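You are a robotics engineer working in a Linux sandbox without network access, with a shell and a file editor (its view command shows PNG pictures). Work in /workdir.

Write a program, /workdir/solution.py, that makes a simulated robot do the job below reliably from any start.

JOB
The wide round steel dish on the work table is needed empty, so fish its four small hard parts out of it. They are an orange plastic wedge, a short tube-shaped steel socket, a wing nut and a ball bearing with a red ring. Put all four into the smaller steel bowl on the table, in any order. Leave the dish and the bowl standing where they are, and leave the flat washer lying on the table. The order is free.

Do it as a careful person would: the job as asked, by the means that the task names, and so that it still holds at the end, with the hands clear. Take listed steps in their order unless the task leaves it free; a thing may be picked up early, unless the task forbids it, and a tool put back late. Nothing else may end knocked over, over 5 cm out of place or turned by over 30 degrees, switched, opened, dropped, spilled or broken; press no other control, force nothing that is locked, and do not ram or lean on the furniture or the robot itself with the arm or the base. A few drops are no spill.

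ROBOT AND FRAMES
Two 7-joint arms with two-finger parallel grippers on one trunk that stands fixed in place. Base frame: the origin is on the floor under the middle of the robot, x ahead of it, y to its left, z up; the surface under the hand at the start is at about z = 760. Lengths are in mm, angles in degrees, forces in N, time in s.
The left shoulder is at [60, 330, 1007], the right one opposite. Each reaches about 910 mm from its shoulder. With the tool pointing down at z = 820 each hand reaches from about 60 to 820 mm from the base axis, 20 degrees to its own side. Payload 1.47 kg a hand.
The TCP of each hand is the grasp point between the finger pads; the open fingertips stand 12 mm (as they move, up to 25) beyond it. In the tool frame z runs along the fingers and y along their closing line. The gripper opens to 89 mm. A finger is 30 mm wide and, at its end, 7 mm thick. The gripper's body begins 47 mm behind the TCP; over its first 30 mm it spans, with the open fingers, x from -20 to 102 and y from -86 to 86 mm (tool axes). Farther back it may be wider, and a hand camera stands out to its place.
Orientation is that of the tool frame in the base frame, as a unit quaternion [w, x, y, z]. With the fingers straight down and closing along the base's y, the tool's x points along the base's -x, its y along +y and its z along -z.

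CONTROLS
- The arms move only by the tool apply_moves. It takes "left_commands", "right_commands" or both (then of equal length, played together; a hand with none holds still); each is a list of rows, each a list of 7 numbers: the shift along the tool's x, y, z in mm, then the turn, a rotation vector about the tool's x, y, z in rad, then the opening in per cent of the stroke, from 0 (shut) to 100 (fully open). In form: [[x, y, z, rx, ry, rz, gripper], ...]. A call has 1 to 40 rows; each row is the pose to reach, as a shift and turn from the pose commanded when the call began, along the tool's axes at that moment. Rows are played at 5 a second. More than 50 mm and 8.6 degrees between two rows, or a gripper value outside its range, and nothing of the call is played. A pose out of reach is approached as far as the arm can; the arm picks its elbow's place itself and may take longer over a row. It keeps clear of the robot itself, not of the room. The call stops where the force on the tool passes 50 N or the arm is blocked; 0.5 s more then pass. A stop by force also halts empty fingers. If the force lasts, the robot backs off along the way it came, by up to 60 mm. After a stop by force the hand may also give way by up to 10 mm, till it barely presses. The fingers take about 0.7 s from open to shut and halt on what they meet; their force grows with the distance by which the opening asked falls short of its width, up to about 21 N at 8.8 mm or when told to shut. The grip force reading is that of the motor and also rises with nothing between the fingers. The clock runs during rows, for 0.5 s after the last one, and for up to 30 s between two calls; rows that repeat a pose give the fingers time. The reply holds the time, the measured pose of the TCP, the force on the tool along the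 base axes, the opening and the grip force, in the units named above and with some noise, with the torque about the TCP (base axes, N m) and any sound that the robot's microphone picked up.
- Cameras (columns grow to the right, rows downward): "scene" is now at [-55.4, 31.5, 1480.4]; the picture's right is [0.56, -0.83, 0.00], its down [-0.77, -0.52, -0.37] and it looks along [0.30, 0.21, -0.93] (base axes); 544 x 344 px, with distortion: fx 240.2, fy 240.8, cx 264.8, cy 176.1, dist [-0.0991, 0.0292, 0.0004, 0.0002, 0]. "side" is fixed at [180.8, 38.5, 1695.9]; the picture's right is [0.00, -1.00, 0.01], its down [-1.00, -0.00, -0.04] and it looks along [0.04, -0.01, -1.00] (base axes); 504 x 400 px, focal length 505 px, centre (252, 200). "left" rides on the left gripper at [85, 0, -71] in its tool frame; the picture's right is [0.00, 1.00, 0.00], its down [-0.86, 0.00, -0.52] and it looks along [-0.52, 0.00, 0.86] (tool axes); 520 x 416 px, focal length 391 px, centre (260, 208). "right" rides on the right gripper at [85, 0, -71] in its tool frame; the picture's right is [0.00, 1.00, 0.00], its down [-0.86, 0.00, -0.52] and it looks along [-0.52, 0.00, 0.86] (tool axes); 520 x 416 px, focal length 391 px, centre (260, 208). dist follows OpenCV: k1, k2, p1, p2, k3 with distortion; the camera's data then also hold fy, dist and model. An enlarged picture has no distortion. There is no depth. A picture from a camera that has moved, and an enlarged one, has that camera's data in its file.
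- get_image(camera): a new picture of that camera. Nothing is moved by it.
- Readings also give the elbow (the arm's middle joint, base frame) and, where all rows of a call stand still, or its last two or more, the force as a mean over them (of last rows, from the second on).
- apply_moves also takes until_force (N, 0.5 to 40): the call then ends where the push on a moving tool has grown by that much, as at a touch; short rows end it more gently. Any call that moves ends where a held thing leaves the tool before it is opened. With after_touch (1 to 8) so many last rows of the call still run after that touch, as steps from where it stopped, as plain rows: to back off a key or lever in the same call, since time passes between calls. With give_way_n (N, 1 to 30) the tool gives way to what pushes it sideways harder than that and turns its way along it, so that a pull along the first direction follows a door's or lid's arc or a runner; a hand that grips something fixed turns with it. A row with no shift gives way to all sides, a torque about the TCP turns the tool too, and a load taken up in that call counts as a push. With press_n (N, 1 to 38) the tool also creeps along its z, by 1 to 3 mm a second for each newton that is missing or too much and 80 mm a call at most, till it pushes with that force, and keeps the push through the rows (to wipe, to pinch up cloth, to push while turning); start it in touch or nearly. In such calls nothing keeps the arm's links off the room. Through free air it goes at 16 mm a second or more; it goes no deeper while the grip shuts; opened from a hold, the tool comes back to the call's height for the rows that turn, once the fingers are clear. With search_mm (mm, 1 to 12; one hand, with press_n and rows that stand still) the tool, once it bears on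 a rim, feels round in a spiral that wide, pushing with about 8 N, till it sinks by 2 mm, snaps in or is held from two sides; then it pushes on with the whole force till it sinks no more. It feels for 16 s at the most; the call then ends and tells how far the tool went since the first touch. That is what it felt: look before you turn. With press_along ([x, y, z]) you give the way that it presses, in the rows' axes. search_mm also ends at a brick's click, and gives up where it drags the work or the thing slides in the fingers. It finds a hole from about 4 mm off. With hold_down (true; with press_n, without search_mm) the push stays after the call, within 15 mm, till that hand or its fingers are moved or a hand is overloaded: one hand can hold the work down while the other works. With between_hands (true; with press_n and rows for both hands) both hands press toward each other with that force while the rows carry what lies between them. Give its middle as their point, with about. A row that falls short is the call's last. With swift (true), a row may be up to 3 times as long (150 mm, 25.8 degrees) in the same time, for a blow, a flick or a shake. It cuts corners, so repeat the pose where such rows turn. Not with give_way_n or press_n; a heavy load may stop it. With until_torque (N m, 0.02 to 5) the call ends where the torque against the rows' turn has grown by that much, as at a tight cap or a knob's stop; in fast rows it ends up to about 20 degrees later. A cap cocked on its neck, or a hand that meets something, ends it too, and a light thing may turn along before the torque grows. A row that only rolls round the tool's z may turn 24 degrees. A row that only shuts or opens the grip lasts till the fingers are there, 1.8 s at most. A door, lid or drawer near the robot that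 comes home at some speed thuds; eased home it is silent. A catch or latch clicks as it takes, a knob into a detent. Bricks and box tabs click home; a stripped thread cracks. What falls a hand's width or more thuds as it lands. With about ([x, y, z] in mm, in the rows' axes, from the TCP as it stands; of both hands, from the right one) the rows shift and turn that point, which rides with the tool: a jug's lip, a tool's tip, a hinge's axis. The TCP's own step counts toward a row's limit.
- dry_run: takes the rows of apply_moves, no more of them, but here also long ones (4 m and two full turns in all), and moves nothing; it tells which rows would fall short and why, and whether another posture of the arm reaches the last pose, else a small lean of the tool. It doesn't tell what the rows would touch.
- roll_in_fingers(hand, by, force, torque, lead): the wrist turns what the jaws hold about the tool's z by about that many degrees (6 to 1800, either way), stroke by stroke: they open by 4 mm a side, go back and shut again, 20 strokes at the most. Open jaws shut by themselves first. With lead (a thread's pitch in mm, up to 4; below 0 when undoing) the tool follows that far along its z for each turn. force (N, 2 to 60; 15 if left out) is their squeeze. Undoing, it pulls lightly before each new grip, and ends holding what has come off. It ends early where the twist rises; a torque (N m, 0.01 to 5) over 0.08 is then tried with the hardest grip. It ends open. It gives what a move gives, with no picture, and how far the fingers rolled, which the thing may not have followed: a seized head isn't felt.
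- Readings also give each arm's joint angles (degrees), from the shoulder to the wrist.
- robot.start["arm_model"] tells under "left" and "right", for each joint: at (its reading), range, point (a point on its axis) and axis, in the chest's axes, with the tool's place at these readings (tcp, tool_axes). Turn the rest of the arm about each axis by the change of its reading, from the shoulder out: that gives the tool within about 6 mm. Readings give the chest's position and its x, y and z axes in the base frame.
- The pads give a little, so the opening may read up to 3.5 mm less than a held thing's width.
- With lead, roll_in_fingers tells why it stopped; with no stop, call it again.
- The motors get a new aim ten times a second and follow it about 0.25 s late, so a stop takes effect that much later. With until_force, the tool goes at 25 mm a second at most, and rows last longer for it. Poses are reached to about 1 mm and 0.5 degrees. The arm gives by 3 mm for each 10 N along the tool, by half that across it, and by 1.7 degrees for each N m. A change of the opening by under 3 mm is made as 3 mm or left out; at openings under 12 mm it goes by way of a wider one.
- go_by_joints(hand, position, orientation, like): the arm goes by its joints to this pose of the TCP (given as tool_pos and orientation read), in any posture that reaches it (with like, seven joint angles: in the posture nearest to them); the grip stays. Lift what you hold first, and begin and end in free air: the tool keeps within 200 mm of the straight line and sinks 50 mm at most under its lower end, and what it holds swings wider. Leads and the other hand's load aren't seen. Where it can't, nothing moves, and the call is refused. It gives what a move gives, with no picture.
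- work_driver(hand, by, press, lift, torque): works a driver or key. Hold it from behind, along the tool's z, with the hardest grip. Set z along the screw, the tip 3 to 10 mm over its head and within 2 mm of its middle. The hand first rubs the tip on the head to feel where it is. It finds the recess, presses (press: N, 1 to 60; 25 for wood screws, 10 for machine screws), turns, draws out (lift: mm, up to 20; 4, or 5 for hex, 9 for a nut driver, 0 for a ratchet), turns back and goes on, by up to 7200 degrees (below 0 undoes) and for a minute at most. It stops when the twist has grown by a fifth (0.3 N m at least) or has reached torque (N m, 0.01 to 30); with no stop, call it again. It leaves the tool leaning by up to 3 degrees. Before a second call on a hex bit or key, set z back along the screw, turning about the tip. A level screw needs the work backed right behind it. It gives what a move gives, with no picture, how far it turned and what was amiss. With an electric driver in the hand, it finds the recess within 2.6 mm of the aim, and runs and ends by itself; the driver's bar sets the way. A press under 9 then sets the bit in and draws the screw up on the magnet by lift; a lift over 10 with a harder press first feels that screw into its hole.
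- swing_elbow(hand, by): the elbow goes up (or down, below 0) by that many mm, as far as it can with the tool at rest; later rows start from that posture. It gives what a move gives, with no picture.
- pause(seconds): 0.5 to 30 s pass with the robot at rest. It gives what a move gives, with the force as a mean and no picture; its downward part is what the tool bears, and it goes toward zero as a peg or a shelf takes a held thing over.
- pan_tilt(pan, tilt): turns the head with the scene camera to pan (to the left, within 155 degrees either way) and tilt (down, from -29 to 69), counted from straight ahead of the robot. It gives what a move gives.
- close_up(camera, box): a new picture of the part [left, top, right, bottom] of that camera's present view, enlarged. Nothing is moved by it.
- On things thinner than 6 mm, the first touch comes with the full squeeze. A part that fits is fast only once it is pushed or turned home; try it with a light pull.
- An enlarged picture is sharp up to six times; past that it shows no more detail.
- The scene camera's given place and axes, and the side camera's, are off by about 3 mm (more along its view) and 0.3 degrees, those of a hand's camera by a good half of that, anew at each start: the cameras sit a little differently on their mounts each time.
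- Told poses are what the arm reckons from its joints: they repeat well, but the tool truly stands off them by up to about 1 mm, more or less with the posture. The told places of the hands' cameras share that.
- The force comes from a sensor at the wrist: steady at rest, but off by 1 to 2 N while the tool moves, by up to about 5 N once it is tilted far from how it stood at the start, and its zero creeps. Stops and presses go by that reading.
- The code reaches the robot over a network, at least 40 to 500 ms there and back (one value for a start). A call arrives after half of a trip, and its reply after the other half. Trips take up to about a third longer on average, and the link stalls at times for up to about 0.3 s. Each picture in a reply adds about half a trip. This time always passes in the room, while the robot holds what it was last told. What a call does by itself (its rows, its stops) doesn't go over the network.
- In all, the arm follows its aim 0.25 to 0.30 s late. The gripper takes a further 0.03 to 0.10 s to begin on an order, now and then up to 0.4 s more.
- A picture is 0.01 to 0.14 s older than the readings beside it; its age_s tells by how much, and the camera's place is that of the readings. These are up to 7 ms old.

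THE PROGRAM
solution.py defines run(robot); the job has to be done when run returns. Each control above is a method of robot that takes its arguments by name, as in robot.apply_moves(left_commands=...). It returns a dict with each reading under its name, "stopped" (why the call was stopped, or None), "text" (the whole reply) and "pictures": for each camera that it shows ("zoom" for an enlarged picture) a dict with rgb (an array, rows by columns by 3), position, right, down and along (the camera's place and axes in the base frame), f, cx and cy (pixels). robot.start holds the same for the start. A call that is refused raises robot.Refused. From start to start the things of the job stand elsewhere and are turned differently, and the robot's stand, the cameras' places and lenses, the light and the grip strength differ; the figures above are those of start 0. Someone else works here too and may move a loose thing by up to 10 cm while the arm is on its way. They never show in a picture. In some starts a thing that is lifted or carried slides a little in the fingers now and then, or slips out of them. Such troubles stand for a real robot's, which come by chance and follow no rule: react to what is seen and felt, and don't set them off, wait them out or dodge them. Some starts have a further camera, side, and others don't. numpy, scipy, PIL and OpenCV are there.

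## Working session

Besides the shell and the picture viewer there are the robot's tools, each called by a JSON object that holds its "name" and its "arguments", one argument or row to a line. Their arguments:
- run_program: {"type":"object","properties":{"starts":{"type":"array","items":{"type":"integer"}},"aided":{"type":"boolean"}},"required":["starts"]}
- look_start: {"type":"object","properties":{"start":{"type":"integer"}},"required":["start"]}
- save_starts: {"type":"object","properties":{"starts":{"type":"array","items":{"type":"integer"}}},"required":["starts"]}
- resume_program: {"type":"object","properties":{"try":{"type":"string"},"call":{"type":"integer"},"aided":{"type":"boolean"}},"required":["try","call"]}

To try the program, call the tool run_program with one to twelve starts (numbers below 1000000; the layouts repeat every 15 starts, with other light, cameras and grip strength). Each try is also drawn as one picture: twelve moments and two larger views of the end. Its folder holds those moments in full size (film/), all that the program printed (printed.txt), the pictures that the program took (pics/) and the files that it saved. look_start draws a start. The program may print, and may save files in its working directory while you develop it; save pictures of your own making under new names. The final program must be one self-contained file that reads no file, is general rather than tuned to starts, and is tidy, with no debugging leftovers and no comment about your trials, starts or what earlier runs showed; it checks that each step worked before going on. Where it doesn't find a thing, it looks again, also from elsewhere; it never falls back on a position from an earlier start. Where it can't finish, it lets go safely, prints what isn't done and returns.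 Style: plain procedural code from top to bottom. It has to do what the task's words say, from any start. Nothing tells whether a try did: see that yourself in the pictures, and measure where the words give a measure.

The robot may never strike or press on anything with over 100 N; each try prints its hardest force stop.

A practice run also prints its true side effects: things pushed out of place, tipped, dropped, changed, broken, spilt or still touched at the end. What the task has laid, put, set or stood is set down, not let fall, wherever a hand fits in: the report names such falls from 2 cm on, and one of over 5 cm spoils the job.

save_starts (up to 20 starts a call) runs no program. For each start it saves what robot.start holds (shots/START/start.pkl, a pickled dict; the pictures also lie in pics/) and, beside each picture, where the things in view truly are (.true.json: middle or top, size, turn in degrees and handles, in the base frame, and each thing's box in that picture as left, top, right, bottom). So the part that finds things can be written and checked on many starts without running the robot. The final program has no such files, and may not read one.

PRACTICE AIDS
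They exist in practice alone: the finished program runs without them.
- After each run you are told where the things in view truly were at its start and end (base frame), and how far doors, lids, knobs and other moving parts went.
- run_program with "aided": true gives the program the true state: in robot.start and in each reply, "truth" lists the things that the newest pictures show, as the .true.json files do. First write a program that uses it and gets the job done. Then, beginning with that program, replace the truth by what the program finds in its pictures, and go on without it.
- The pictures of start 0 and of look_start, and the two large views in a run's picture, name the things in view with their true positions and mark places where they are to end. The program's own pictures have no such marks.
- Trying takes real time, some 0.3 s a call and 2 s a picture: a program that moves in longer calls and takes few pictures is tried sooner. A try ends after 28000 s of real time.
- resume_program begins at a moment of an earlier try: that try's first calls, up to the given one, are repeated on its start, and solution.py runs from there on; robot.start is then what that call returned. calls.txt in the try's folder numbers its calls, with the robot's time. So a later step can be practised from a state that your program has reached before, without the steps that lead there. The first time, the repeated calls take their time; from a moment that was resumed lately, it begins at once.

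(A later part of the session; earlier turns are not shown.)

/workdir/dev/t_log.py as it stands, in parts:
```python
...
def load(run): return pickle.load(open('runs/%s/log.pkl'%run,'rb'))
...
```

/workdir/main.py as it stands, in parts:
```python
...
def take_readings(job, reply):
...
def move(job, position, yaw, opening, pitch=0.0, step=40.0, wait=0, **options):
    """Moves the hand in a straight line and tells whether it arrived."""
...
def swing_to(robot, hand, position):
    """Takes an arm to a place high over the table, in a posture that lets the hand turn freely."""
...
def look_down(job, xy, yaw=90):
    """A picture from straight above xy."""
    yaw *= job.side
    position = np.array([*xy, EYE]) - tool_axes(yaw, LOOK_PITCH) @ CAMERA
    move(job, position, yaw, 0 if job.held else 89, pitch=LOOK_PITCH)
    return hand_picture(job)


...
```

View /workdir/runs/008_start1/film.png

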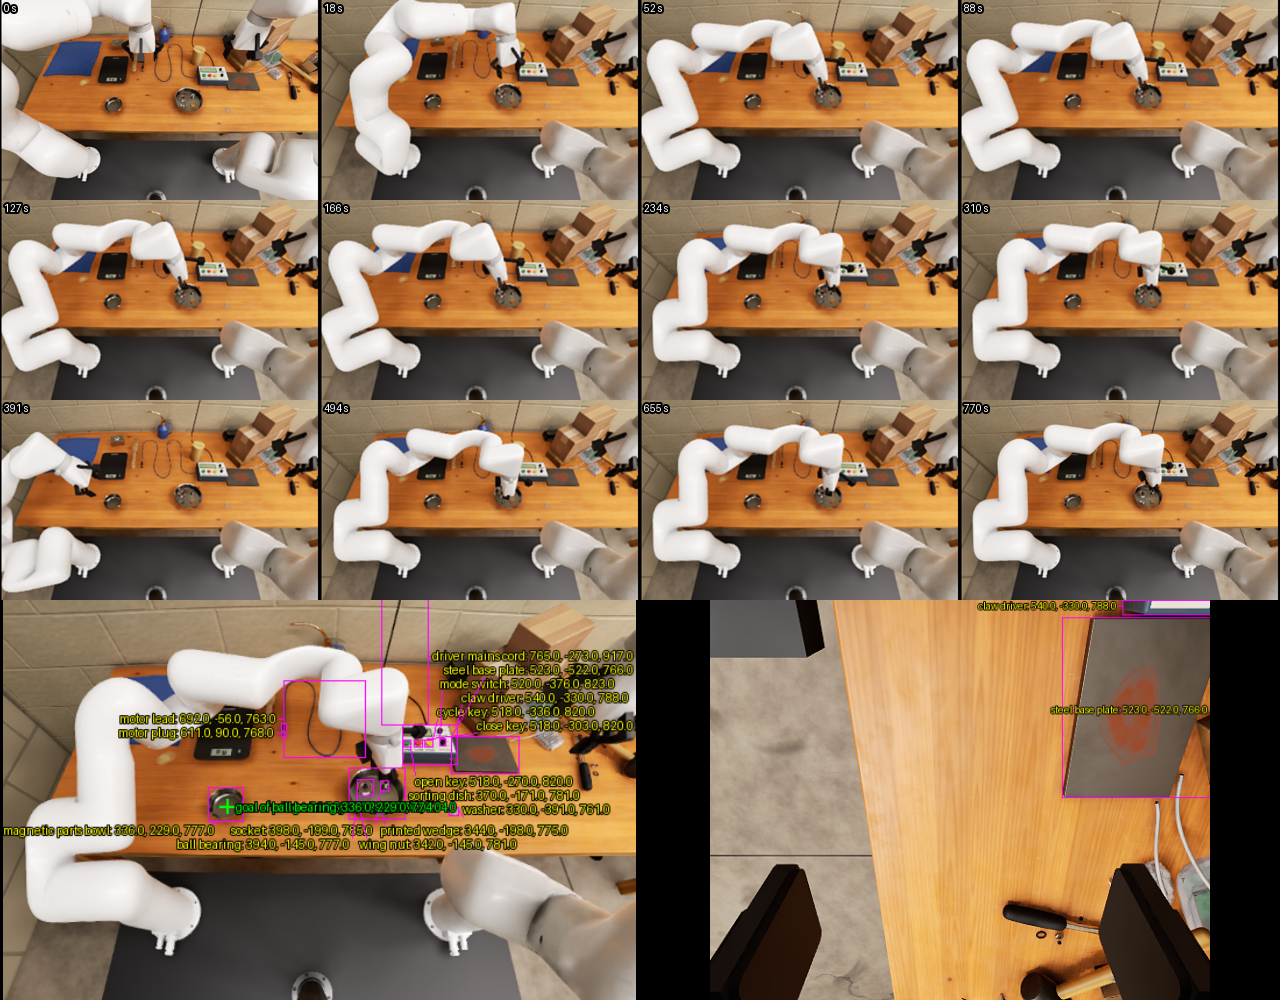

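```bash
cd /workdir; cat > dev/probe1.py <<'E'

_run0 = run
def run(robot):
    job = Record(robot=robot, hand="left", side=1, held=None, mount=np.zeros(3))
    def J(tag, r=None):
        r = r or robot.pause(seconds=0.5)
        take_readings(job, r)
        print(tag, np.round(r["left_joint angles"]).astype(int).tolist(), np.round(job.position), round(job.yaw), round(job.pitch))
        return r
    J("now")
    take_readings(job, J("swing", swing_to(robot, "left", [400, 200, 1080])))
    for yaw in (90, 25, 185):
        look_down(job, (370, -171), yaw); J("look%d" % yaw)
    look_down(job, (336, 229)); J("bowl")
    look_down(job, (370, -171)); J("dish")
    print(move(job, [394, -145, 840], 20, 50)); J("hover")
    look_down(job, (370, -171)); J("dish")
    J("swing", swing_to(robot, "left", [370, -150, 1000]))
    print(move(job, [394, -145, 840], 20, 50)); J("hover")
    print(move(job, [336, 229, 840], 190, 50)); J("carry")
    look_down(job, (336, 229)); J("bowl")
    look_down(job, (370, -171)); J("dish")
    print(move(job, [394, -145, 840], 20, 50)); J("hover")
    print(robot.start.keys())
E
cat main.py dev/probe1.py > solution.py; python - <<'E'
import pickle
s=pickle.load(open('/workdir/shots/1/start.pkl','rb'))
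print(s['arm_model']['left'])
E
```

```text
{'at': [27.21, 0.89, 6.94, 108.77, -0.11, 70.36, -145.84], 'range': [[-175.0, 175.0], [-116.0, 118.0], [-175.0, 175.0], [-3.0, 181.0], [-175.0, 175.0], [-95.0, 178.0], [-175.0, 175.0]], 'point': [[60.0, 330.0, 0.0], [60.0, 330.0, 0.0], [64.0, 327.9, 293.0], [107.5, 298.5, 292.2], [396.0, 102.7, 249.9], [396.0, 102.7, 249.9], [458.8, 60.1, 152.9]], 'axis': [[0.0, 0.0, -1.0], [0.4572, 0.8894, 0.0], [-0.0138, 0.0071, -0.9999], [0.5613, 0.8276, -0.0019], [-0.7791, 0.5291, 0.3363], [0.5618, 0.8273, 0.0], [0.0002, -0.0002, 1.0]], 'slides': [False, False, False, False, False, False, False], 'tcp': [458.8, 60.1, 3.1], 'tool_axes': [[-1.0, 0.0003, 0.0002], [0.0003, 1.0, 0.0002], [-0.0002, 0.0002, -1.0]]}
```

{"name": "resume_program", "arguments": {
  "try": "008_start1",
  "call": 19,
  "aided": true
}}

```text
start 1: the program ran to its end; ended at 102 s after 35 calls; force stops 0; side effects: none; picture: runs/009_start1/film.png
truly, at the start (base frame, mm): printed wedge middle [344.0, -198.0, 775.0], turned -90.0 degrees; magnetic parts bowl middle [336.0, 229.0, 777.0], turned 35.0 degrees; socket middle [398.0, -199.0, 785.0], turned -90.0 degrees; wing nut middle [342.0, -145.0, 781.0], turned -90.0 degrees; ball bearing middle [394.0, -145.0, 777.0], turned -90.0 degrees; cycle key middle [518.0, -336.0, 820.0], slid to -0.0 (shut 0.0, open 3.0); close key middle [518.0, -303.0, 820.0], slid to -0.0 (shut 0.0, open 3.0); mode switch middle [520.0, -376.0, 823.0], slid to 0.0 (shut 0.0, open 16.0); open key middle [518.0, -270.0, 820.0], slid to -0.0 (shut 0.0, open 3.0); kitchen scale tare button middle [514.0, 215.0, 779.0], slid to -0.0 (shut 0.0, open 2.0); motor plug middle [611.0, 90.0, 768.0], turned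 -90.0 degrees; driver power switch middle [562.0, -376.0, 823.0], slid to 0.0 (shut 0.0, open 16.0); claw driver middle [540.0, -330.0, 788.0], turned -90.0 degrees; washer middle [330.0, -391.0, 761.0], turned -90.0 degrees; sorting dish middle [370.0, -171.0, 781.0], turned -90.0 degrees; kitchen scale middle [600.0, 270.0, 769.0], turned -90.0 degrees
truly, at the end (base frame, mm): printed wedge middle [344.0, -198.0, 775.0], turned -90.0 degrees; magnetic parts bowl middle [336.0, 229.0, 777.0], turned 35.0 degrees; socket middle [398.0, -199.0, 785.0], turned -90.0 degrees; wing nut middle [342.0, -145.0, 781.0], turned -90.0 degrees; ball bearing middle [394.0, -145.0, 777.0], turned -90.0 degrees; sorting dish middle [370.0, -171.0, 781.0], turned -90.0 degrees; open key middle [518.0, -270.0, 820.0], slid to -0.0 (shut 0.0, open 3.0); close key middle [518.0, -303.0, 820.0], slid to -0.0 (shut 0.0, open 3.0); cycle key middle [518.0, -336.0, 820.0], slid to -0.0 (shut 0.0, open 3.0); claw driver middle [540.0, -330.0, 788.0], turned -90.0 degrees; mode switch middle [520.0, -376.0, 823.0], slid to 0.0 (shut 0.0, open 16.0); washer middle [330.0, -391.0, 761.0], turned -90.0 degrees; motor lead middle [692.0, -56.0, 763.0]; motor plug middle [611.0, 90.0, 768.0], turned -90.0 degrees; steel base plate middle [523.0, -522.0, 766.0], turned -90.0 degrees; driver mains cord middle [765.0, -273.0, 917.0]
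truly, parts that move: cycle key slides from 0 (shut) to 3 (open) mm: -0 at the start, -0 to -0 on the way, -0 at the end; close key slides from 0 (shut) to 3 (open) mm: -0 at the start, -0 to -0 on the way, -0 at the end; mode switch slides from 0 (shut) to 16 (open) mm: 0 at the start, 0 to 0 on the way, 0 at the end; open key slides from 0 (shut) to 3 (open) mm: -0 at the start, -0 to -0 on the way, -0 at the end; kitchen scale tare button slides from 0 (shut) to 2 (open) mm: -0 at the start, -0 to -0 on the way, -0 at the end; driver power switch slides from 0 (shut) to 16 (open) mm: 0 at the start, 0 to 0 on the way, 0 at the end
now [157, -23, -102, 123, -14, 32, -30] [ 372. -124.  939.] 90 25
swing [21, -22, 0, 120, 0, 82, -69] [ 400.  200. 1080.] 90 0
look90 [36, 6, 16, 122, 24, 35, -56] [ 369. -124.  938.] 90 25
look25 [30, 34, 21, 79, 13, 77, -110] [ 413. -151.  940.] 25 25
look185 [69, 16, 2, 105, -30, 57, 92] [ 323. -175.  940.] 185 25
bowl [59, -71, -59, 155, -33, 70, -57] [336. 276. 939.] 90 25
dish [157, -23, -102, 123, -12, 32, -30] [ 371. -124.  938.] 90 25
False
hover [175, -72, -91, 96, -66, 83, -50] [ 388. -138.  868.] 40 7
dish [155, -68, -82, 118, -68, 61, 4] [ 369. -124.  940.] 90 25
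swing [56, 19, 2, 87, -1, 74, -32] [ 370. -151. 1000.] 90 0
True
hover [45, 29, 12, 100, -7, 52, -101] [ 393. -144.  840.] 20 0
True
carry [26, -22, -7, 162, -4, 40, 33] [337. 229. 840.] 190 0
bowl [46, -55, -48, 157, -16, 62, -72] [335. 276. 939.] 90 25
dish [96, 8, -45, 122, 35, 38, -63] [ 370. -123.  941.] 90 25
True
hover [84, 34, -35, 98, 24, 55, -120] [ 394. -146.  840.] 20 0
dict_keys(['stopped', 'text', 'clock', 'left_tool_pos', 'left_orientation', 'left_ft_force', 'left_moment', 'left_finger_gap', 'left_grip_force', 'left_joint angles', 'left_elbow', 'right_tool_pos', 'right_orientation', 'right_ft_force', 'right_moment', 'right_finger_gap', 'right_grip_force', 'right_joint angles', 'right_elbow', 'chest position', 'chest axes', 'head pan, tilt', '2.00 times; it has an f, cx and cy of its own', 'truth', 'pictures', 'arm_model'])
```

```bash
cd /workdir && wc -l main.py && sed -n 1,380p main.py
```

```text
707 main.py
"""Fishes the four small parts out of the wide steel dish and sets them into the steel bowl.

One hand does the work. Before each part its camera looks straight down on the bowl and the dish,
and the parts are recognised by their outlines in any of the ways they can come to rest. A part
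that is in neither vessel is looked for on the table. Lengths are in mm, angles in degrees.
"""
from types import SimpleNamespace as Record

import cv2
import numpy as np
from scipy.spatial.transform import Rotation

TABLE = 760.0
FLOOR = TABLE + 11  # the inside bottom of both vessels
CLEAR = TABLE + 56  # fingertips and carried parts pass over the rims at this height
EYE = TABLE + 280  # height of the hand's camera when it looks down
DISH = Record(name="dish", radius=74.5, rim=TABLE + 43, inner=64.0, slope=5, view=63, zoom=2)
BOWL = Record(name="bowl", radius=46.6, rim=TABLE + 35, inner=37.6, slope=3, view=44, zoom=3)
PARTS = ("bearing", "socket", "wing nut", "wedge")  # in this order they pack best

SIDE = {"left": 1, "right": -1}
DOWN = np.diag([-1.0, 1.0, -1.0])
CAMERA = np.array([85.0, 0.0, -71.0])
YAWS = np.arange(20, 200, 10)  # turns of the hand, towards its own side, that suit the wrist
LOOK_PITCH = 25
RELEASE = 5.0  # how much wider than a part the fingers open to let it go

CELL = 0.5  # grid step of the outline search
BORDER = 28.0  # no outline reaches farther from its middle, its quiet surroundings included
LAYER = 3  # step between the levels on which edges are looked for
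SURE, LIKELY, POSSIBLE, FAINT = 0.45, 0.38, 0.3, 0.2  # outline scores


class Unfinished(Exception):
    """The job can't go on."""


# ---------------------------------------------------------------- geometry

def turn(yaw):
    c, s = np.cos(np.radians(yaw)), np.sin(np.radians(yaw))
    return np.array([[c, -s], [s, c]])


def distance(a, b):
    return np.linalg.norm(np.subtract(a, b), axis=-1)


def grid(middle, half, step):
    """Square array of (x, y) points; its columns run along x and its rows along y."""
    steps = np.arange(-round(half / step), round(half / step) + 1) * step
    return np.dstack(np.meshgrid(middle[0] + steps, middle[1] + steps))


def cells(xy, points):
    """Columns and rows of the grid xy that are nearest to the points."""
    index = np.rint((points - xy[0, 0]) / (xy[0, 1, 0] - xy[0, 0, 0]))
    return np.clip(index, 0, len(xy) - 1).astype(np.int32)


def values_at(xy, values, points):
    index = cells(xy, points)
    return values[index[..., 1], index[..., 0]]


def room(blocked, step):
    """Distance of each grid cell from the blocked ones, negative inside them."""
    outside, inside = (cv2.distanceTransform(np.uint8(m), cv2.DIST_L2, 5) for m in (~blocked, blocked))
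    return np.clip(outside - inside, -100, 100) * step


# ---------------------------------------------------------------- the parts, as seen from above

def circle(radius, height, corners=24):
    angles = np.arange(corners) * 2 * np.pi / corners
    return np.column_stack([radius * np.cos(angles), radius * np.sin(angles), np.full(corners, height)])


def box(x0, x1, width, height0, height1):
    return np.array([[x0, -width / 2, height0], [x1, -width / 2, height1],
                     [x1, width / 2, height1], [x0, width / 2, height0]])


def mirrored(outline):
    return [np.array(outline), np.array(outline) * [-1, 1, 1]]


def edge_points(outlines):
    """Evenly spaced rows of x, y, height and the direction across the outline."""
    points = []
    for corners in outlines:
        loop = np.vstack([corners, corners[:1]])
        sides = np.diff(loop[:, :2], axis=0)
        across = np.degrees(np.arctan2(sides[:, 1], sides[:, 0])) + 90
        run_length = np.append(0, np.cumsum(np.linalg.norm(sides, axis=1)))
        stops = np.arange(0.7, run_length[-1], 1.5)
        points.append(np.column_stack([*(np.interp(stops, run_length, column) for column in loop.T),
                                       across[np.searchsorted(run_length, stops) - 1]]))
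    return np.vstack(points)


def make_shape(part, period, top, tips, outlines, plain=(), skew=3.0, lead=0.0, handicap=0.0):
    """One way in which a part can lie, drawn so that it is best gripped along y.

    outlines: corners as (x, y, height); plain: lines along which it shows no edge;
    period: the turn after which it looks the same; top: its height; tips: the height of the
    fingertips when they grip it; skew: the cost of gripping it along x instead;
    lead: how far from the middle of the pads it is best held; handicap: taken off the score of a rare pose.
    """
    points = grid((0, 0), BORDER, 2.0).reshape(-1, 2)
    depth = np.array([max(cv2.pointPolygonTest(np.float32(corners[:, :2]), tuple(point), True)
                          for corners in outlines) for point in points])
    return Record(part=part, period=period, top=top, tips=tips, outlines=outlines, skew=skew, lead=lead, handicap=handicap,
                  edges=edge_points(outlines), plain=edge_points(plain) if plain else None,
                  body=points[depth > 1], halo=points[(depth < -2) & (depth > -4.5)])


RINGS = [circle(radius, 12) for radius in (21, 17.3, 13.3, 10)]
WINGS = mirrored([[7, -5.5, 6], [16.5, 3, 6], [18.7, 7, 6], [17.5, 9.5, 6], [14.5, 9.7, 6], [6, 1, 6]])
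WEDGE_SIDES = mirrored([[-12.5, -3, 15], [12.5, -6, 15], [12.5, 3.5, 15], [-12.5, -2, 15]])
SHAPES = [
    # flat, leaning on something, on its edge
    make_shape("bearing", 5, 12, 3, RINGS, skew=0, lead=6),
    *(make_shape("bearing", 180, top, 5, [ring * [squash, 1, 1.5] for ring in RINGS], skew=8, handicap=0.12)
      for squash, top in ((0.9, 29), (0.76, 36), (0.6, 41))),
    make_shape("bearing", 180, 42, 16, [box(-20, 20, 12, 27, 27)], skew=8, handicap=0.12),
    # upright, upside down, on its side, tipped onto its wings
    make_shape("wing nut", 180, 19, 3, [circle(3.4, 9), circle(6.2, 9), *mirrored(box(6, 19, 3.2, 9, 17))]),
    make_shape("wing nut", 180, 19, 6, [circle(3.7, 18), circle(8, 18), *mirrored(box(8.5, 18.5, 3.2, 13, 4))]),
    make_shape("wing nut", 360, 16, 2, [np.array([[-8, -9, 9], [8, -9, 9], [6.3, 0, 9], [-6.3, 0, 9]]), *WINGS]),
    make_shape("wing nut", 360, 16, 1.5, [np.array([[-7.5, -5, 9], [7.5, -5, 9], [6.3, 1.6, 9], [-6.3, 1.6, 9]]),
                                          circle(8, 9) * [1, 0.41, 1] - [0, 7.8, 0], *WINGS]),
    # standing, lying
    make_shape("socket", 60, 28, 17, [circle(9, 27), circle(7.5, 27, corners=6)], [circle(3.7, 27)], skew=0),
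    make_shape("socket", 180, 19, 3.5, [box(-14.3, 14.3, 18.6, 9, 9)], skew=1.5),
    # on a wide face, on either side
    make_shape("wedge", 180, 9, 1, [box(-12.2, 12.2, 15.4, 6, 6)], [box(-8, 8, 9, 6, 6)]),
    *(make_shape("wedge", 360, 16, 2, [side], handicap=0.25) for side in WEDGE_SIDES),
]
WASHER = make_shape("washer", 5, 3, 0, [circle(12, 3), circle(6.5, 3)], [circle(9.2, 3)])


def footprint(xy, part, outlines=None):
    """The cells of the grid xy that a seen part covers."""
    mask = np.zeros(xy.shape[:2], np.uint8)
    for corners in outlines or part.shape.outlines:
        cv2.fillPoly(mask, [cells(xy, corners[:, :2] @ turn(part.yaw).T + part.xy)], 1)
    return mask > 0


# ---------------------------------------------------------------- reading pictures

def project(picture, points):
    """Pixel columns and rows of points in the base frame."""
    rays = np.asarray(points, float) - picture["position"]
    depth = np.maximum(rays @ picture["along"], 1.0)
    x, y = rays @ picture["right"] / depth, rays @ picture["down"] / depth
    if picture.get("dist") is not None:
        k1, k2, p1, p2, k3 = picture["dist"]
        r2 = np.minimum(x * x + y * y, 4.0)
        gain = 1 + r2 * (k1 + r2 * (k2 + r2 * k3))
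        x, y = (x * gain + 2 * p1 * x * y + p2 * (r2 + 2 * x * x),
                y * gain + 2 * p2 * x * y + p1 * (r2 + 2 * y * y))
    return picture["cx"] + picture["f"] * x, picture["cy"] + picture.get("fy", picture["f"]) * y


def sample(picture, xy, z):
    """Colours at a 2-D array of points on the level z, and which of these points are in view."""
    u, v = project(picture, np.dstack([xy, np.full(xy.shape[:2], z)]))
    rows, columns = picture["rgb"].shape[:2]
    colour = cv2.remap(np.float32(picture["rgb"]), np.float32(u - 0.5), np.float32(v - 0.5),
                       cv2.INTER_LINEAR, borderMode=cv2.BORDER_REPLICATE)
    return colour, (u > 1) & (u < columns - 1) & (v > 1) & (v < rows - 1)


def orange(colour):
    """1 on the wood and the wedge, 0 on bare steel."""
    warmth = colour[..., 0] - colour[..., 2]
    return np.clip(np.minimum(warmth / (colour[..., 0] + 20) - 0.25, (warmth - 25) / 125) / 0.2, 0, 1)


def spot_vessel(picture, vessel, middle, half):
    """The place that looks most like this round steel vessel on the wood, and its score."""
    xy = grid(middle, half + vessel.radius + 12, 2.0)
    colour, seen = sample(picture, xy, vessel.rim)
    if not seen.any():
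        return np.array(middle), 0.0
    warmth = colour[..., 0] - colour[..., 2]
    wood = np.clip(warmth / max(np.percentile(warmth[seen], 85), 30.0) / 0.3 - 1, 0, 1)
    wood = np.float32(np.where(seen, wood, 0.5))
    offsets = grid((0, 0), vessel.radius + 10, 2.0)
    beyond = np.linalg.norm(offsets, axis=2) - vessel.radius
    sectors = np.arctan2(offsets[..., 1], offsets[..., 0]) * 6 / np.pi // 1 % 12
    score = np.zeros_like(wood)
    for sector in range(12):
        outer = np.float32((beyond > 2) & (beyond < 9) & (sectors == sector))
        inner = np.float32((beyond < -2) & (beyond > -12) & (sectors == sector))
        score += np.clip(cv2.filter2D(wood, -1, outer / outer.sum() - inner / inner.sum()), 0, 1) / 12
    score[np.abs(xy - middle).max(axis=2) > half] = 0
    return xy.reshape(-1, 2)[score.argmax()], score.max()


def fit_rim(picture, vessel, centre):
    """Centre and radius of the rim's edge near this centre, and the share of it that agrees."""
    rays = circle(1, 0, corners=120)[:, :2]
    radii = vessel.radius + np.arange(-8, 8.01, 0.25)
    colour, seen = sample(picture, centre + rays[:, None] * radii[None, :, None], vessel.rim)
    warmth = cv2.GaussianBlur(colour[..., 0] - colour[..., 2], (0, 0), 2.0, sigmaY=0.01)
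    usable = seen.all(axis=1) & (warmth[:, -8] - warmth[:, 8] > 15)
    if usable.sum() < 20:
        return centre, vessel.radius, 0.0
    edge = radii[np.gradient(warmth, axis=1).argmax(axis=1)][usable]
    basis = np.column_stack([rays[usable], np.ones(len(edge))])
    fit = np.array([0, 0, vessel.radius])
    for tolerance in (4, 3, 2, 1.5, 1, 1, 0.7):
        weight = 1 / (1 + ((edge - basis @ fit) / tolerance) ** 4)
        fit = np.linalg.lstsq(np.vstack([basis * weight[:, None], [0, 0, 0.7]]),
                              np.append(edge * weight, 0.7 * vessel.radius), rcond=None)[0]
    return centre + fit[:2], fit[2], np.sum(np.abs(edge - basis @ fit) < 1.2) / len(rays)


def edge_field(picture, xy, z):
    """Sharp edges on the level z as complex numbers: strength up to 1, twice the direction across."""
    colour, seen = sample(picture, xy, z)
    level = cv2.GaussianBlur(np.log(colour + 25), (0, 0), 0.5 / CELL)
    gradient = (cv2.Sobel(level, -1, 1, 0) + 1j * cv2.Sobel(level, -1, 0, 1)) / (8 * CELL)
    doubled = (gradient ** 2).mean(axis=2)
    steepness = np.sqrt(np.abs(doubled))
    ridge = np.maximum(steepness - cv2.GaussianBlur(steepness, (0, 0), 1.5 / CELL), 0)
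    return doubled / (np.abs(doubled) + 1e-9) * ridge ** 2 / (ridge ** 2 + 0.012 ** 2) * seen


def mean_under(maps, points, yaw):
    """For every place of a turned shape, the mean of the maps (one, or one a point) under its points."""
    border = round(BORDER / CELL)
    if not isinstance(maps, list):
        maps = [maps] * len(points)
    size = len(maps[0]) - 2 * border
    total = np.zeros((size, size), np.float32)
    for values, (column, row) in zip(maps, np.rint(points[:, :2] @ turn(yaw).T / CELL).astype(int) + border):
        total += values[row:row + size, column:column + size]
    return total / len(points)


def match_shape(shape, yaw, strengths, directed, tint, covered, on_wood):
    """Score of a turned shape at every place: edges all round it, none beside it, the right colour."""
    score = 1.0
    lengthwise = (shape.edges[:, 3] + 22) % 180 < 90
    for points in (shape.edges[lengthwise], shape.edges[~lengthwise]):
        maps = [directed[round(height / LAYER)][round((across + yaw) / 15) % 12] for height, across in points[:, 2:]]
        score = score * np.sqrt(np.maximum(mean_under(maps, points, yaw), 0))
    strength = strengths[round(shape.edges[0, 2] / LAYER)]
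    score -= 0.7 * mean_under(strength, shape.halo, yaw) + shape.handicap
    if shape.plain is not None:
        score -= 0.5 * mean_under(strength, shape.plain, yaw)
    if shape.part != "bearing" and covered.any():
        score -= 0.5 * mean_under(covered, shape.body, yaw)
    if on_wood:
        score -= np.maximum(0.55 - mean_under(tint, shape.halo, yaw), 0)
    tone = mean_under(tint, shape.body, yaw)
    return score - np.maximum(0.8 - tone if shape.part == "wedge" else tone - 0.7, 0)


def find_parts(picture, middle, half, floor, shapes, least, within=None):
    """The parts that lie on the level floor around middle, by name; within(xy) tells where edges count."""
    xy = grid(middle, half + BORDER, CELL)
    places = grid(middle, half, CELL).reshape(-1, 2)
    layers = {round(height / LAYER) for shape in shapes for height in shape.edges[:, 2]}
    fields = {k: edge_field(picture, xy, floor + k * LAYER) * (within(xy) if within else True) for k in layers}
    tint = orange(sample(picture, xy, floor + 9)[0])
    covered = np.zeros(xy.shape[:2], bool)
    slack = cv2.getStructuringElement(cv2.MORPH_CROSS, (3, 3))
    found = {}
    while True:
        directed = {k: [cv2.dilate(np.float32((field * np.exp(-2j * np.radians(angle))).real), slack)
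                        for angle in range(0, 180, 15)] for k, field in fields.items()}
        strengths = {k: np.float32(np.abs(field)) for k, field in fields.items()}
        matches = []
        for shape in (shape for shape in shapes if shape.part not in found):
            for yaw in range(0, shape.period, 5):
                score = match_shape(shape, yaw, strengths, directed, tint, covered, floor == TABLE)
                if score.max() > least:
                    matches.append(Record(shape=shape, xy=places[score.argmax()], yaw=yaw, floor=floor,
                                          score=score.max()))
        if not matches:
            return found
        best = max(matches, key=lambda match: (match.shape.part == "wedge" and match.score > 0.55, match.score))
        found[best.shape.part] = best
        # Its edges are spent. Others may lie on a flat bearing, so there only those of the rings are.
        spent = room(footprint(xy, best), CELL) < 1.5
        if best.shape.outlines is RINGS:
            radial = np.exp(2j * np.angle((xy - best.xy) @ [1, 1j]))
            fields = {k: field * ~(spent & (np.abs(np.angle(field / radial)) < 0.6)) for k, field in fields.items()}
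        else:
            fields = {k: field * ~spent for k, field in fields.items()}
            covered |= footprint(xy, best)


# ---------------------------------------------------------------- planning grips and places

def finger_reach(gap):
    """How far the fingertips stand beyond the TCP at this opening."""
    return np.interp(gap, [0, 8, 16, 25, 36, 49, 62, 89], [24.4, 25, 25.5, 25.3, 24.4, 23, 20.5, 12.2])


def finger_points(gap):
    """Points under both fingers: along the pads, along the closing line, above the tips."""
    return np.array([[x, side * (gap / 2 + out), 0 if out <= 7 else 8]
                     for x in np.arange(-15, 16, 2.5) for side in (-1, 1) for out in (0, 3.5, 7, 11)])


def height_map(job, xy, parts, margin=0.0):
    """Height of the table, the vessels and these parts, widened by margin, at the 1 mm grid xy."""
    heights = np.full(xy.shape[:2], TABLE, np.float32)
    for vessel in (DISH, BOWL):
        r = distance(xy, job.centres[vessel.name])
        wall = np.clip(FLOOR + (r - vessel.inner) * vessel.slope, FLOOR, vessel.rim)
        heights[r < vessel.radius + 1] = wall[r < vessel.radius + 1]
    for part in sorted(parts, key=lambda part: part.shape.part != "bearing"):
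        base = values_at(xy, heights, part.xy) + part.shape.top - part.shape.edges[:, 2].max()
        for corners in part.shape.outlines:
            mask = room(footprint(xy, part, [corners]), 1.0) <= margin
            heights[mask] = np.maximum(heights[mask], base + corners[:, 2].max())
    return heights


def failures_at(job, xy):
    return [grip for grip in job.failed if distance(grip.part.xy, xy) < 8]


def plan_grip(job, name, parts, picture):
    """The grip on one of the parts that leaves the fingers the most room and is not like one that failed."""
    part = parts[name]
    xy = grid(part.xy, 70, 1.0)
    heights = height_map(job, xy, [other for other in parts.values() if other is not part])
    colour, seen = sample(picture, xy, TABLE + 9)
    clutter = np.uint8(seen & (orange(colour) < 0.5) & (heights == TABLE) & (room(footprint(xy, part), 1.0) > 4))
    heights[cv2.morphologyEx(clutter, cv2.MORPH_OPEN, np.ones((4, 4))) > 0] = TABLE + 30
    tips = part.floor + part.shape.tips
    rooms = {above: room(heights > tips + above - 1, 1.0) for above in (0, 8)}
    grips = []
    for yaw in job.side * YAWS:
        outline = part.shape.edges[:, :2] @ turn(part.yaw - yaw).T
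        low, high = outline[:, 1].min(), outline[:, 1].max()
        repeats = sum(abs(np.sin(np.radians(old.yaw - yaw))) < 0.3 for old in failures_at(job, part.xy))
        for shift in range(-12, 13, 2):
            offset = np.array([shift, (low + high) / 2])
            middle = part.xy + turn(yaw) @ offset
            for margin in (2.5, 4, 5.5):
                fingers = finger_points(high - low + 2 * margin)
                free = min(values_at(xy, rooms[above], middle + fingers[fingers[:, 2] == above, :2] @ turn(yaw).T).min()
                           for above in rooms)
                merit = (min(free, margin, 4) + 0.1 * min(free, 8) + 0.15 * margin - 3 * repeats
                         - part.shape.skew * abs(np.sin(np.radians(part.yaw - yaw)))
                         - ((abs(shift) - part.shape.lead) / 7) ** 2)
                grips.append(Record(part=part, xy=middle, yaw=yaw, offset=offset, width=high - low, merit=merit,
                                    opening=high - low + 2 * margin, z=tips + finger_reach(high - low)))
    return max(grips, key=lambda grip: grip.merit)


def plan_place(job, grip, refused):
    """Where in the bowl the held part gets lowest, well out to the side to leave room for the others."""
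    centre = job.centres[BOWL.name]
    shape = grip.part.shape
    xy = grid(centre, 80, 1.0)
    others = [Record(shape=part.shape, xy=centre + part.offset, yaw=part.yaw) for part in job.in_bowl.values()]
    heights = height_map(job, xy, others, margin=1.5) - FLOOR
    spots = grid(centre, 30, 1.5).reshape(-1, 2)
    body = np.vstack([shape.edges[:, :2], shape.body[::3]]) @ turn(grip.part.yaw - grip.yaw).T
    underside = np.append(np.maximum(shape.edges[:, 2] - shape.edges[0, 2], 0), np.zeros(len(shape.body[::3])))
    fingers = finger_points(job.gap + RELEASE + 1)
    preference = -0.1 * distance(spots, centre) + 0.03 * sum(distance(spots, part.xy) for part in others)
    preference += sum(20 * (distance(spots, spot) < 8) for spot in refused)
    places = []
    for yaw in job.side * YAWS:
        under_part = np.maximum(values_at(xy, heights, spots[:, None] + body @ turn(yaw).T) - underside, 0)
        rest = under_part.max(axis=1)
        under_fingers = values_at(xy, heights, spots[:, None] + (fingers[:, :2] + grip.offset) @ turn(yaw).T)
        touch = np.maximum(rest, (under_fingers - fingers[:, 2]).max(axis=1) - shape.tips)
        overhang = rest - under_part.mean(axis=1)
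```

```bash
cd /workdir && sed -n 380,760p main.py
```

```text
        overhang = rest - under_part.mean(axis=1)
        cost = touch + 0.3 * rest + 0.7 * overhang + preference
        k = cost.argmin()
        places.append(Record(spot=spots[k], xy=spots[k] + turn(yaw) @ grip.offset, yaw=yaw,
                             touch=touch[k], cost=cost[k]))
    return min(places, key=lambda place: place.cost)


# ---------------------------------------------------------------- moving

def tool_axes(yaw, pitch=0.0):
    return Rotation.from_euler("ZY", [yaw, pitch], degrees=True).as_matrix() @ DOWN


def take_readings(job, reply):
    w, x, y, z = reply[job.hand + "_orientation"]
    job.axes = Rotation.from_quat([x, y, z, w]).as_matrix()
    yaw, job.pitch, _ = Rotation.from_matrix(job.axes @ DOWN).as_euler("ZYX", degrees=True)
    job.yaw = job.side * ((job.side * yaw + 70) % 360 - 70)
    job.position = np.array(reply[job.hand + "_tool_pos"], float)
    job.gap = reply[job.hand + "_finger_gap"]


def move(job, position, yaw, opening, pitch=0.0, step=40.0, wait=0, **options):
    """Moves the hand in a straight line and tells whether it arrived."""
    shift = job.axes.T @ (np.asarray(position, float) - job.position)
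    swing = np.array([yaw - job.yaw, pitch - job.pitch])
    count = min(int(max(np.linalg.norm(shift) / step, np.linalg.norm(swing) / 7.5)) + 1, 40 - wait)
    rows = []
    for share in [*np.arange(1, count + 1) / count, *[1.0] * wait]:
        axes = tool_axes(*([job.yaw, job.pitch] + swing * share))
        rows.append([*(shift * share).tolist(), *Rotation.from_matrix(job.axes.T @ axes).as_rotvec().tolist(),
                     float(min(opening / 0.888, 100))])
    reply = job.robot.apply_moves(**{job.hand + "_commands": rows}, **options)
    take_readings(job, reply)
    return not reply["stopped"] and distance(job.position, position) < 4


def move_upright(job, z, opening, **options):
    """Moves the hand straight up or down."""
    return move(job, [*job.position[:2], z], job.yaw, opening, **options)


def swing_to(robot, hand, position):
    """Takes an arm to a place high over the table, in a posture that lets the hand turn freely."""
    side = SIDE[hand]
    x, y, z, w = Rotation.from_matrix(tool_axes(side * 90)).as_quat().tolist()
    shoulder = float(-side * np.degrees(np.arctan2(position[1] - side * 330, position[0] - 60)))
    return robot.go_by_joints(hand=hand, position=position, orientation=[w, x, y, z],
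                              like=[shoulder, 0, 0, 110, 0, 70, shoulder - 90])


# ---------------------------------------------------------------- looking

def camera_axes(picture):
    return np.array([picture["right"], picture["down"], picture["along"]])


def corrected(job, picture):
    return {**picture, "position": picture["position"] + job.mount @ camera_axes(picture)}


def hand_picture(job):
    return corrected(job, job.robot.get_image(camera=job.hand)["pictures"][job.hand])


def close_picture(job, picture, xy, zoom):
    """An enlarged view around xy of what the hand's camera shows in picture."""
    size = np.array(picture["rgb"].shape[1::-1])
    corner = np.clip(np.array(project(picture, [*xy, FLOOR])) - size / zoom / 2, 0, size - size / zoom)
    reply = job.robot.close_up(camera=job.hand, box=[int(v) for v in (*corner, *(corner + size / zoom))])
    return corrected(job, reply["pictures"]["zoom"])


def look_down(job, xy, yaw=90):
    """A picture from straight above xy."""
    yaw *= job.side
    position = np.array([*xy, EYE]) - tool_axes(yaw, LOOK_PITCH) @ CAMERA
    move(job, position, yaw, 0 if job.held else 89, pitch=LOOK_PITCH)
    return hand_picture(job)


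def places_around(job, xy, radius, step):
    """xy and the places within the arm's reach around it, the nearest first."""
    places = grid(xy, radius, step).reshape(-1, 2)
    away, reach = distance(places, xy), distance(places, [60, job.side * 330])
    usable = (away <= radius) & (reach > 220) & (reach < 720) & (places[:, 0] > 200) & (places[:, 0] < 620)
    return [places[k] for k in np.argsort(away, kind="stable") if usable[k] or away[k] == 0]


def survey(job):
    """Swings the arms out of the view, finds both vessels roughly and brings in the better placed hand."""
    for hand, side in SIDE.items():
        swing_to(job.robot, hand, [330, side * 470, 1100])
    scores = {DISH.name: 0.0, BOWL.name: 0.0}
    for pan in (0, 40, -40):
        job.robot.pan_tilt(pan=pan, tilt=62)
        picture = job.robot.get_image(camera="scene")["pictures"]["scene"]
        for vessel in (DISH, BOWL):
            centre, score = spot_vessel(picture, vessel, (450, 0), 550)
            if score >= scores[vessel.name]:
                job.centres[vessel.name], scores[vessel.name] = centre, score
        if min(scores.values()) > 0.7:
            break
    job.hand = min(SIDE, key=lambda hand: max(abs(distance(centre, [60, SIDE[hand] * 330]) - 450)
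                                              for centre in job.centres.values()))
    job.side = SIDE[job.hand]
    take_readings(job, swing_to(job.robot, job.hand, [400, job.side * 200, 1080]))


def visit(job, vessel):
    """Looks straight down on a vessel, wherever it stands by now, and measures its centre."""
    for place in places_around(job, job.centres[vessel.name], 800, 130):
        for _ in range(3):
            picture = look_down(job, place)
            guess, score = spot_vessel(picture, vessel, place, 120)
            centre, _, share = fit_rim(picture, vessel, guess)
            if share > 0.55 and distance(centre, place) < 15:
                job.centres[vessel.name] = centre
                return picture
            if score < 0.35 or distance(centre, place) < 15:
                break
            place = centre
    raise Unfinished(f"the {vessel.name} is nowhere to be seen")


def calibrate(job):
    """Finds how the camera sits on its mount from views of the dish with the hand turned three ways."""
    for _ in range(3):
        visit(job, DISH)
        equations, measures, shares = [], [], []
        for yaw in (90, 25, 185):
            picture = look_down(job, job.centres[DISH.name], yaw)
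            centre, radius, share = fit_rim(picture, DISH, job.centres[DISH.name])
            equations.append(np.hstack([-camera_axes(picture).T, np.eye(3)[:, :2]]))
            measures += [*centre, (picture["position"][2] - DISH.rim) * (1 - DISH.radius / radius)]
            shares.append(share)
        fit = np.linalg.lstsq(np.vstack(equations), measures, rcond=None)[0]
        if min(shares) > 0.55 and np.abs(np.vstack(equations) @ fit - measures).max() < 1.5:
            job.mount = fit[:3]
            return


def parts_in(job, vessel, picture, least):
    """The parts that a view from above shows in a vessel."""
    centre = job.centres[vessel.name]
    return find_parts(close_picture(job, picture, centre, vessel.zoom), centre, round(vessel.view) - 6, FLOOR,
                      SHAPES, least, lambda xy: distance(xy, centre) < vessel.view)


def parts_on_table(job, name, picture, place):
    """The parts on the table around place; the wanted one has to pass a closer look as well."""
    def on_table(xy):
        return np.all([distance(xy, job.centres[v.name]) > v.radius + 3 for v in (DISH, BOWL)], axis=0)

    shapes = [shape for shape in SHAPES if shape.part == name or shape.part not in job.in_bowl] + [WASHER]
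    parts = find_parts(close_picture(job, picture, place, 1.5), place, 70, TABLE, shapes, POSSIBLE, on_table)
    if name in parts:
        place = parts[name].xy
        picture = look_down(job, place)
        parts = find_parts(close_picture(job, picture, place, 2.5), place, 36, TABLE, shapes, LIKELY, on_table)
    return parts, picture


def search(job, name, near, radius):
    """Looks for a part from many places around near; gives it with its neighbours and a picture, or None."""
    for place in places_around(job, near, radius, 75):
        picture = look_down(job, place)
        if distance(place, job.centres[DISH.name]) < 50:
            parts = parts_in(job, DISH, picture, POSSIBLE if name in job.in_bowl else FAINT)
        else:
            parts, picture = parts_on_table(job, name, picture, place)
        if name in parts and (parts[name].score > SURE or len(failures_at(job, parts[name].xy)) < 3):
            return parts, picture
    return None


# ---------------------------------------------------------------- handling a part

def pick(job, grip):
    """Takes a part and lifts it over the rims; tells whether it is in the hand."""
    part = grip.part
    hover = CLEAR + finger_reach(0)
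    arrived = move(job, [*grip.xy, hover], grip.yaw, grip.opening, wait=1)
    if arrived and not any(distance(part.xy, xy) < 3 for xy in job.doubted):
        if not find_parts(hand_picture(job), part.xy, 3, part.floor, [part.shape], LIKELY):
            job.doubted.append(part.xy)
            return False
    if arrived:
        touched = not move(job, [*grip.xy, grip.z], grip.yaw, grip.opening, step=4, until_force=3)
        if job.position[2] < grip.z + 3.5:
            move_upright(job, job.position[2] + 0.7 * touched, 0, wait=1)
            slack = 8 if part.shape.skew == 0 and not failures_at(job, part.xy) else grip.width - 2
            if grip.width - slack < job.gap < grip.width + 4.5:
                job.held, grip.z = grip, job.position[2]
                return carry(job, grip.xy, grip.yaw, step=15)
        move_upright(job, job.position[2] + 1, grip.opening, wait=1)
        move_upright(job, hover, grip.opening, step=15)
    job.failed.append(grip)
    return False


def still_held(job):
    """Tells whether the fingers still hold the part, and notes where it was last had."""
    job.last_seen[job.held.part.shape.part] = job.position[:2]
    if job.gap < 1.5:
        job.held = None
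    return job.held is not None


def carry(job, xy, yaw, step=25):
    """Takes the held part to xy, just over the rims; tells whether it is still in the hand."""
    for _ in range(3):
        if move(job, [*xy, job.held.z - job.held.part.floor + CLEAR], yaw, 0, step=step):
            return still_held(job)
        move_upright(job, job.position[2], 0, wait=1)
        if not still_held(job):
            return False
    raise Unfinished("the arm can't carry the part where it has to go")


def lower(job, floor):
    """Lowers the held part till it touches; gives the height of its underside over floor."""
    level = job.held.z - job.held.part.floor + floor
    move_upright(job, level - job.held.part.shape.tips - 3, 0, step=3, until_force=2.5)
    return job.position[2] - level


def let_go(job):
    opening = job.gap + RELEASE
    job.held = None
    move_upright(job, job.position[2] + 0.5, opening, wait=1)
    move_upright(job, CLEAR + 40, opening, step=12)


def put_in_bowl(job):
    """Sets the held part down in the bowl, unless it slips out on the way."""
    grip, refused, just_seen = job.held, [], False
    for attempt in range(8):
        place = plan_place(job, grip, refused)
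        if not carry(job, place.xy, place.yaw):
            return
        centre, _, share = fit_rim(hand_picture(job), BOWL, job.centres[BOWL.name])
        if not just_seen and (share < 0.3 or distance(centre, job.centres[BOWL.name]) > 3.5):
            visit(job, BOWL)
            just_seen = True
            continue
        just_seen = False
        height = lower(job, FLOOR)
        if still_held(job) and -5 - 2 * attempt < height < place.touch + 6 + 2 * attempt:
            let_go(job)
            job.in_bowl[grip.part.shape.part] = Record(
                shape=grip.part.shape, offset=place.spot - job.centres[BOWL.name],
                yaw=grip.part.yaw - grip.yaw + place.yaw)
            return
        if not job.held:
            move_upright(job, CLEAR + 40, 0, step=12)
            return
        refused.append(place.spot)
        if not carry(job, job.position[:2], job.yaw, step=12):
            return
    raise Unfinished("no place was found in the bowl")


def put_back(job):
    """Sets a part that is still in the hand down where it was taken from."""
    if job.held and carry(job, job.position[:2], job.yaw) and carry(job, job.held.xy, job.held.yaw):
        lower(job, job.held.part.floor)
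        let_go(job)


# ---------------------------------------------------------------- the job

def take_stock(job):
    """Looks into both vessels; gives what is seen in the bowl and in the dish, and a picture of the dish."""
    in_bowl = parts_in(job, BOWL, visit(job, BOWL), POSSIBLE)
    picture = visit(job, DISH)
    in_dish = parts_in(job, DISH, picture, POSSIBLE)
    for name in PARTS:
        bowl_score, dish_score = (seen[name].score if name in seen else 0 for seen in (in_bowl, in_dish))
        if name in in_bowl:
            in_bowl[name].offset = in_bowl[name].xy - job.centres[BOWL.name]
        if bowl_score > max(SURE, dish_score):
            job.in_bowl[name] = in_bowl[name]
        elif dish_score > SURE:
            job.in_bowl.pop(name, None)
    return in_bowl, {name: part for name, part in in_dish.items() if name not in job.in_bowl}, picture


def next_grip(job):
    """The grip on the next part that is not in the bowl, or None if no such part is found."""
    seen_in_bowl, in_dish, picture = take_stock(job)
    cramped = []
    for name in PARTS:
        if name in in_dish:
            grip = plan_grip(job, name, in_dish, picture)
            if grip.merit > 0:
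                return grip
            cramped.append(grip)
        elif name not in job.in_bowl or not (in_dish or name in seen_in_bowl):
            no_trace = not (in_dish or name in job.in_bowl or name in seen_in_bowl)
            found = search(job, name, job.last_seen.get(name, job.centres[DISH.name]), 800 if no_trace else 160)
            if found:
                job.in_bowl.pop(name, None)
                return plan_grip(job, name, *found)
            if name in seen_in_bowl:
                job.in_bowl[name] = seen_in_bowl[name]
    return max(cramped, key=lambda grip: grip.merit, default=None)


def run(robot):
    job = Record(robot=robot, centres={}, mount=np.zeros(3), held=None,
                 in_bowl={}, last_seen={}, failed=[], doubted=[])
    try:
        survey(job)
        calibrate(job)
        for _ in range(40):
            grip = next_grip(job)
            if grip is None:
                break
            job.last_seen[grip.part.shape.part] = grip.part.xy
            if pick(job, grip):
                put_in_bowl(job)
    except (Unfinished, robot.Refused) as trouble:
        print("Stopped:", trouble)
        put_back(job)
    missing = [name for name in PARTS if name not in job.in_bowl]
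    print("Not in the bowl: " + ", ".join(missing) if missing else "All four parts are in the bowl.")
```

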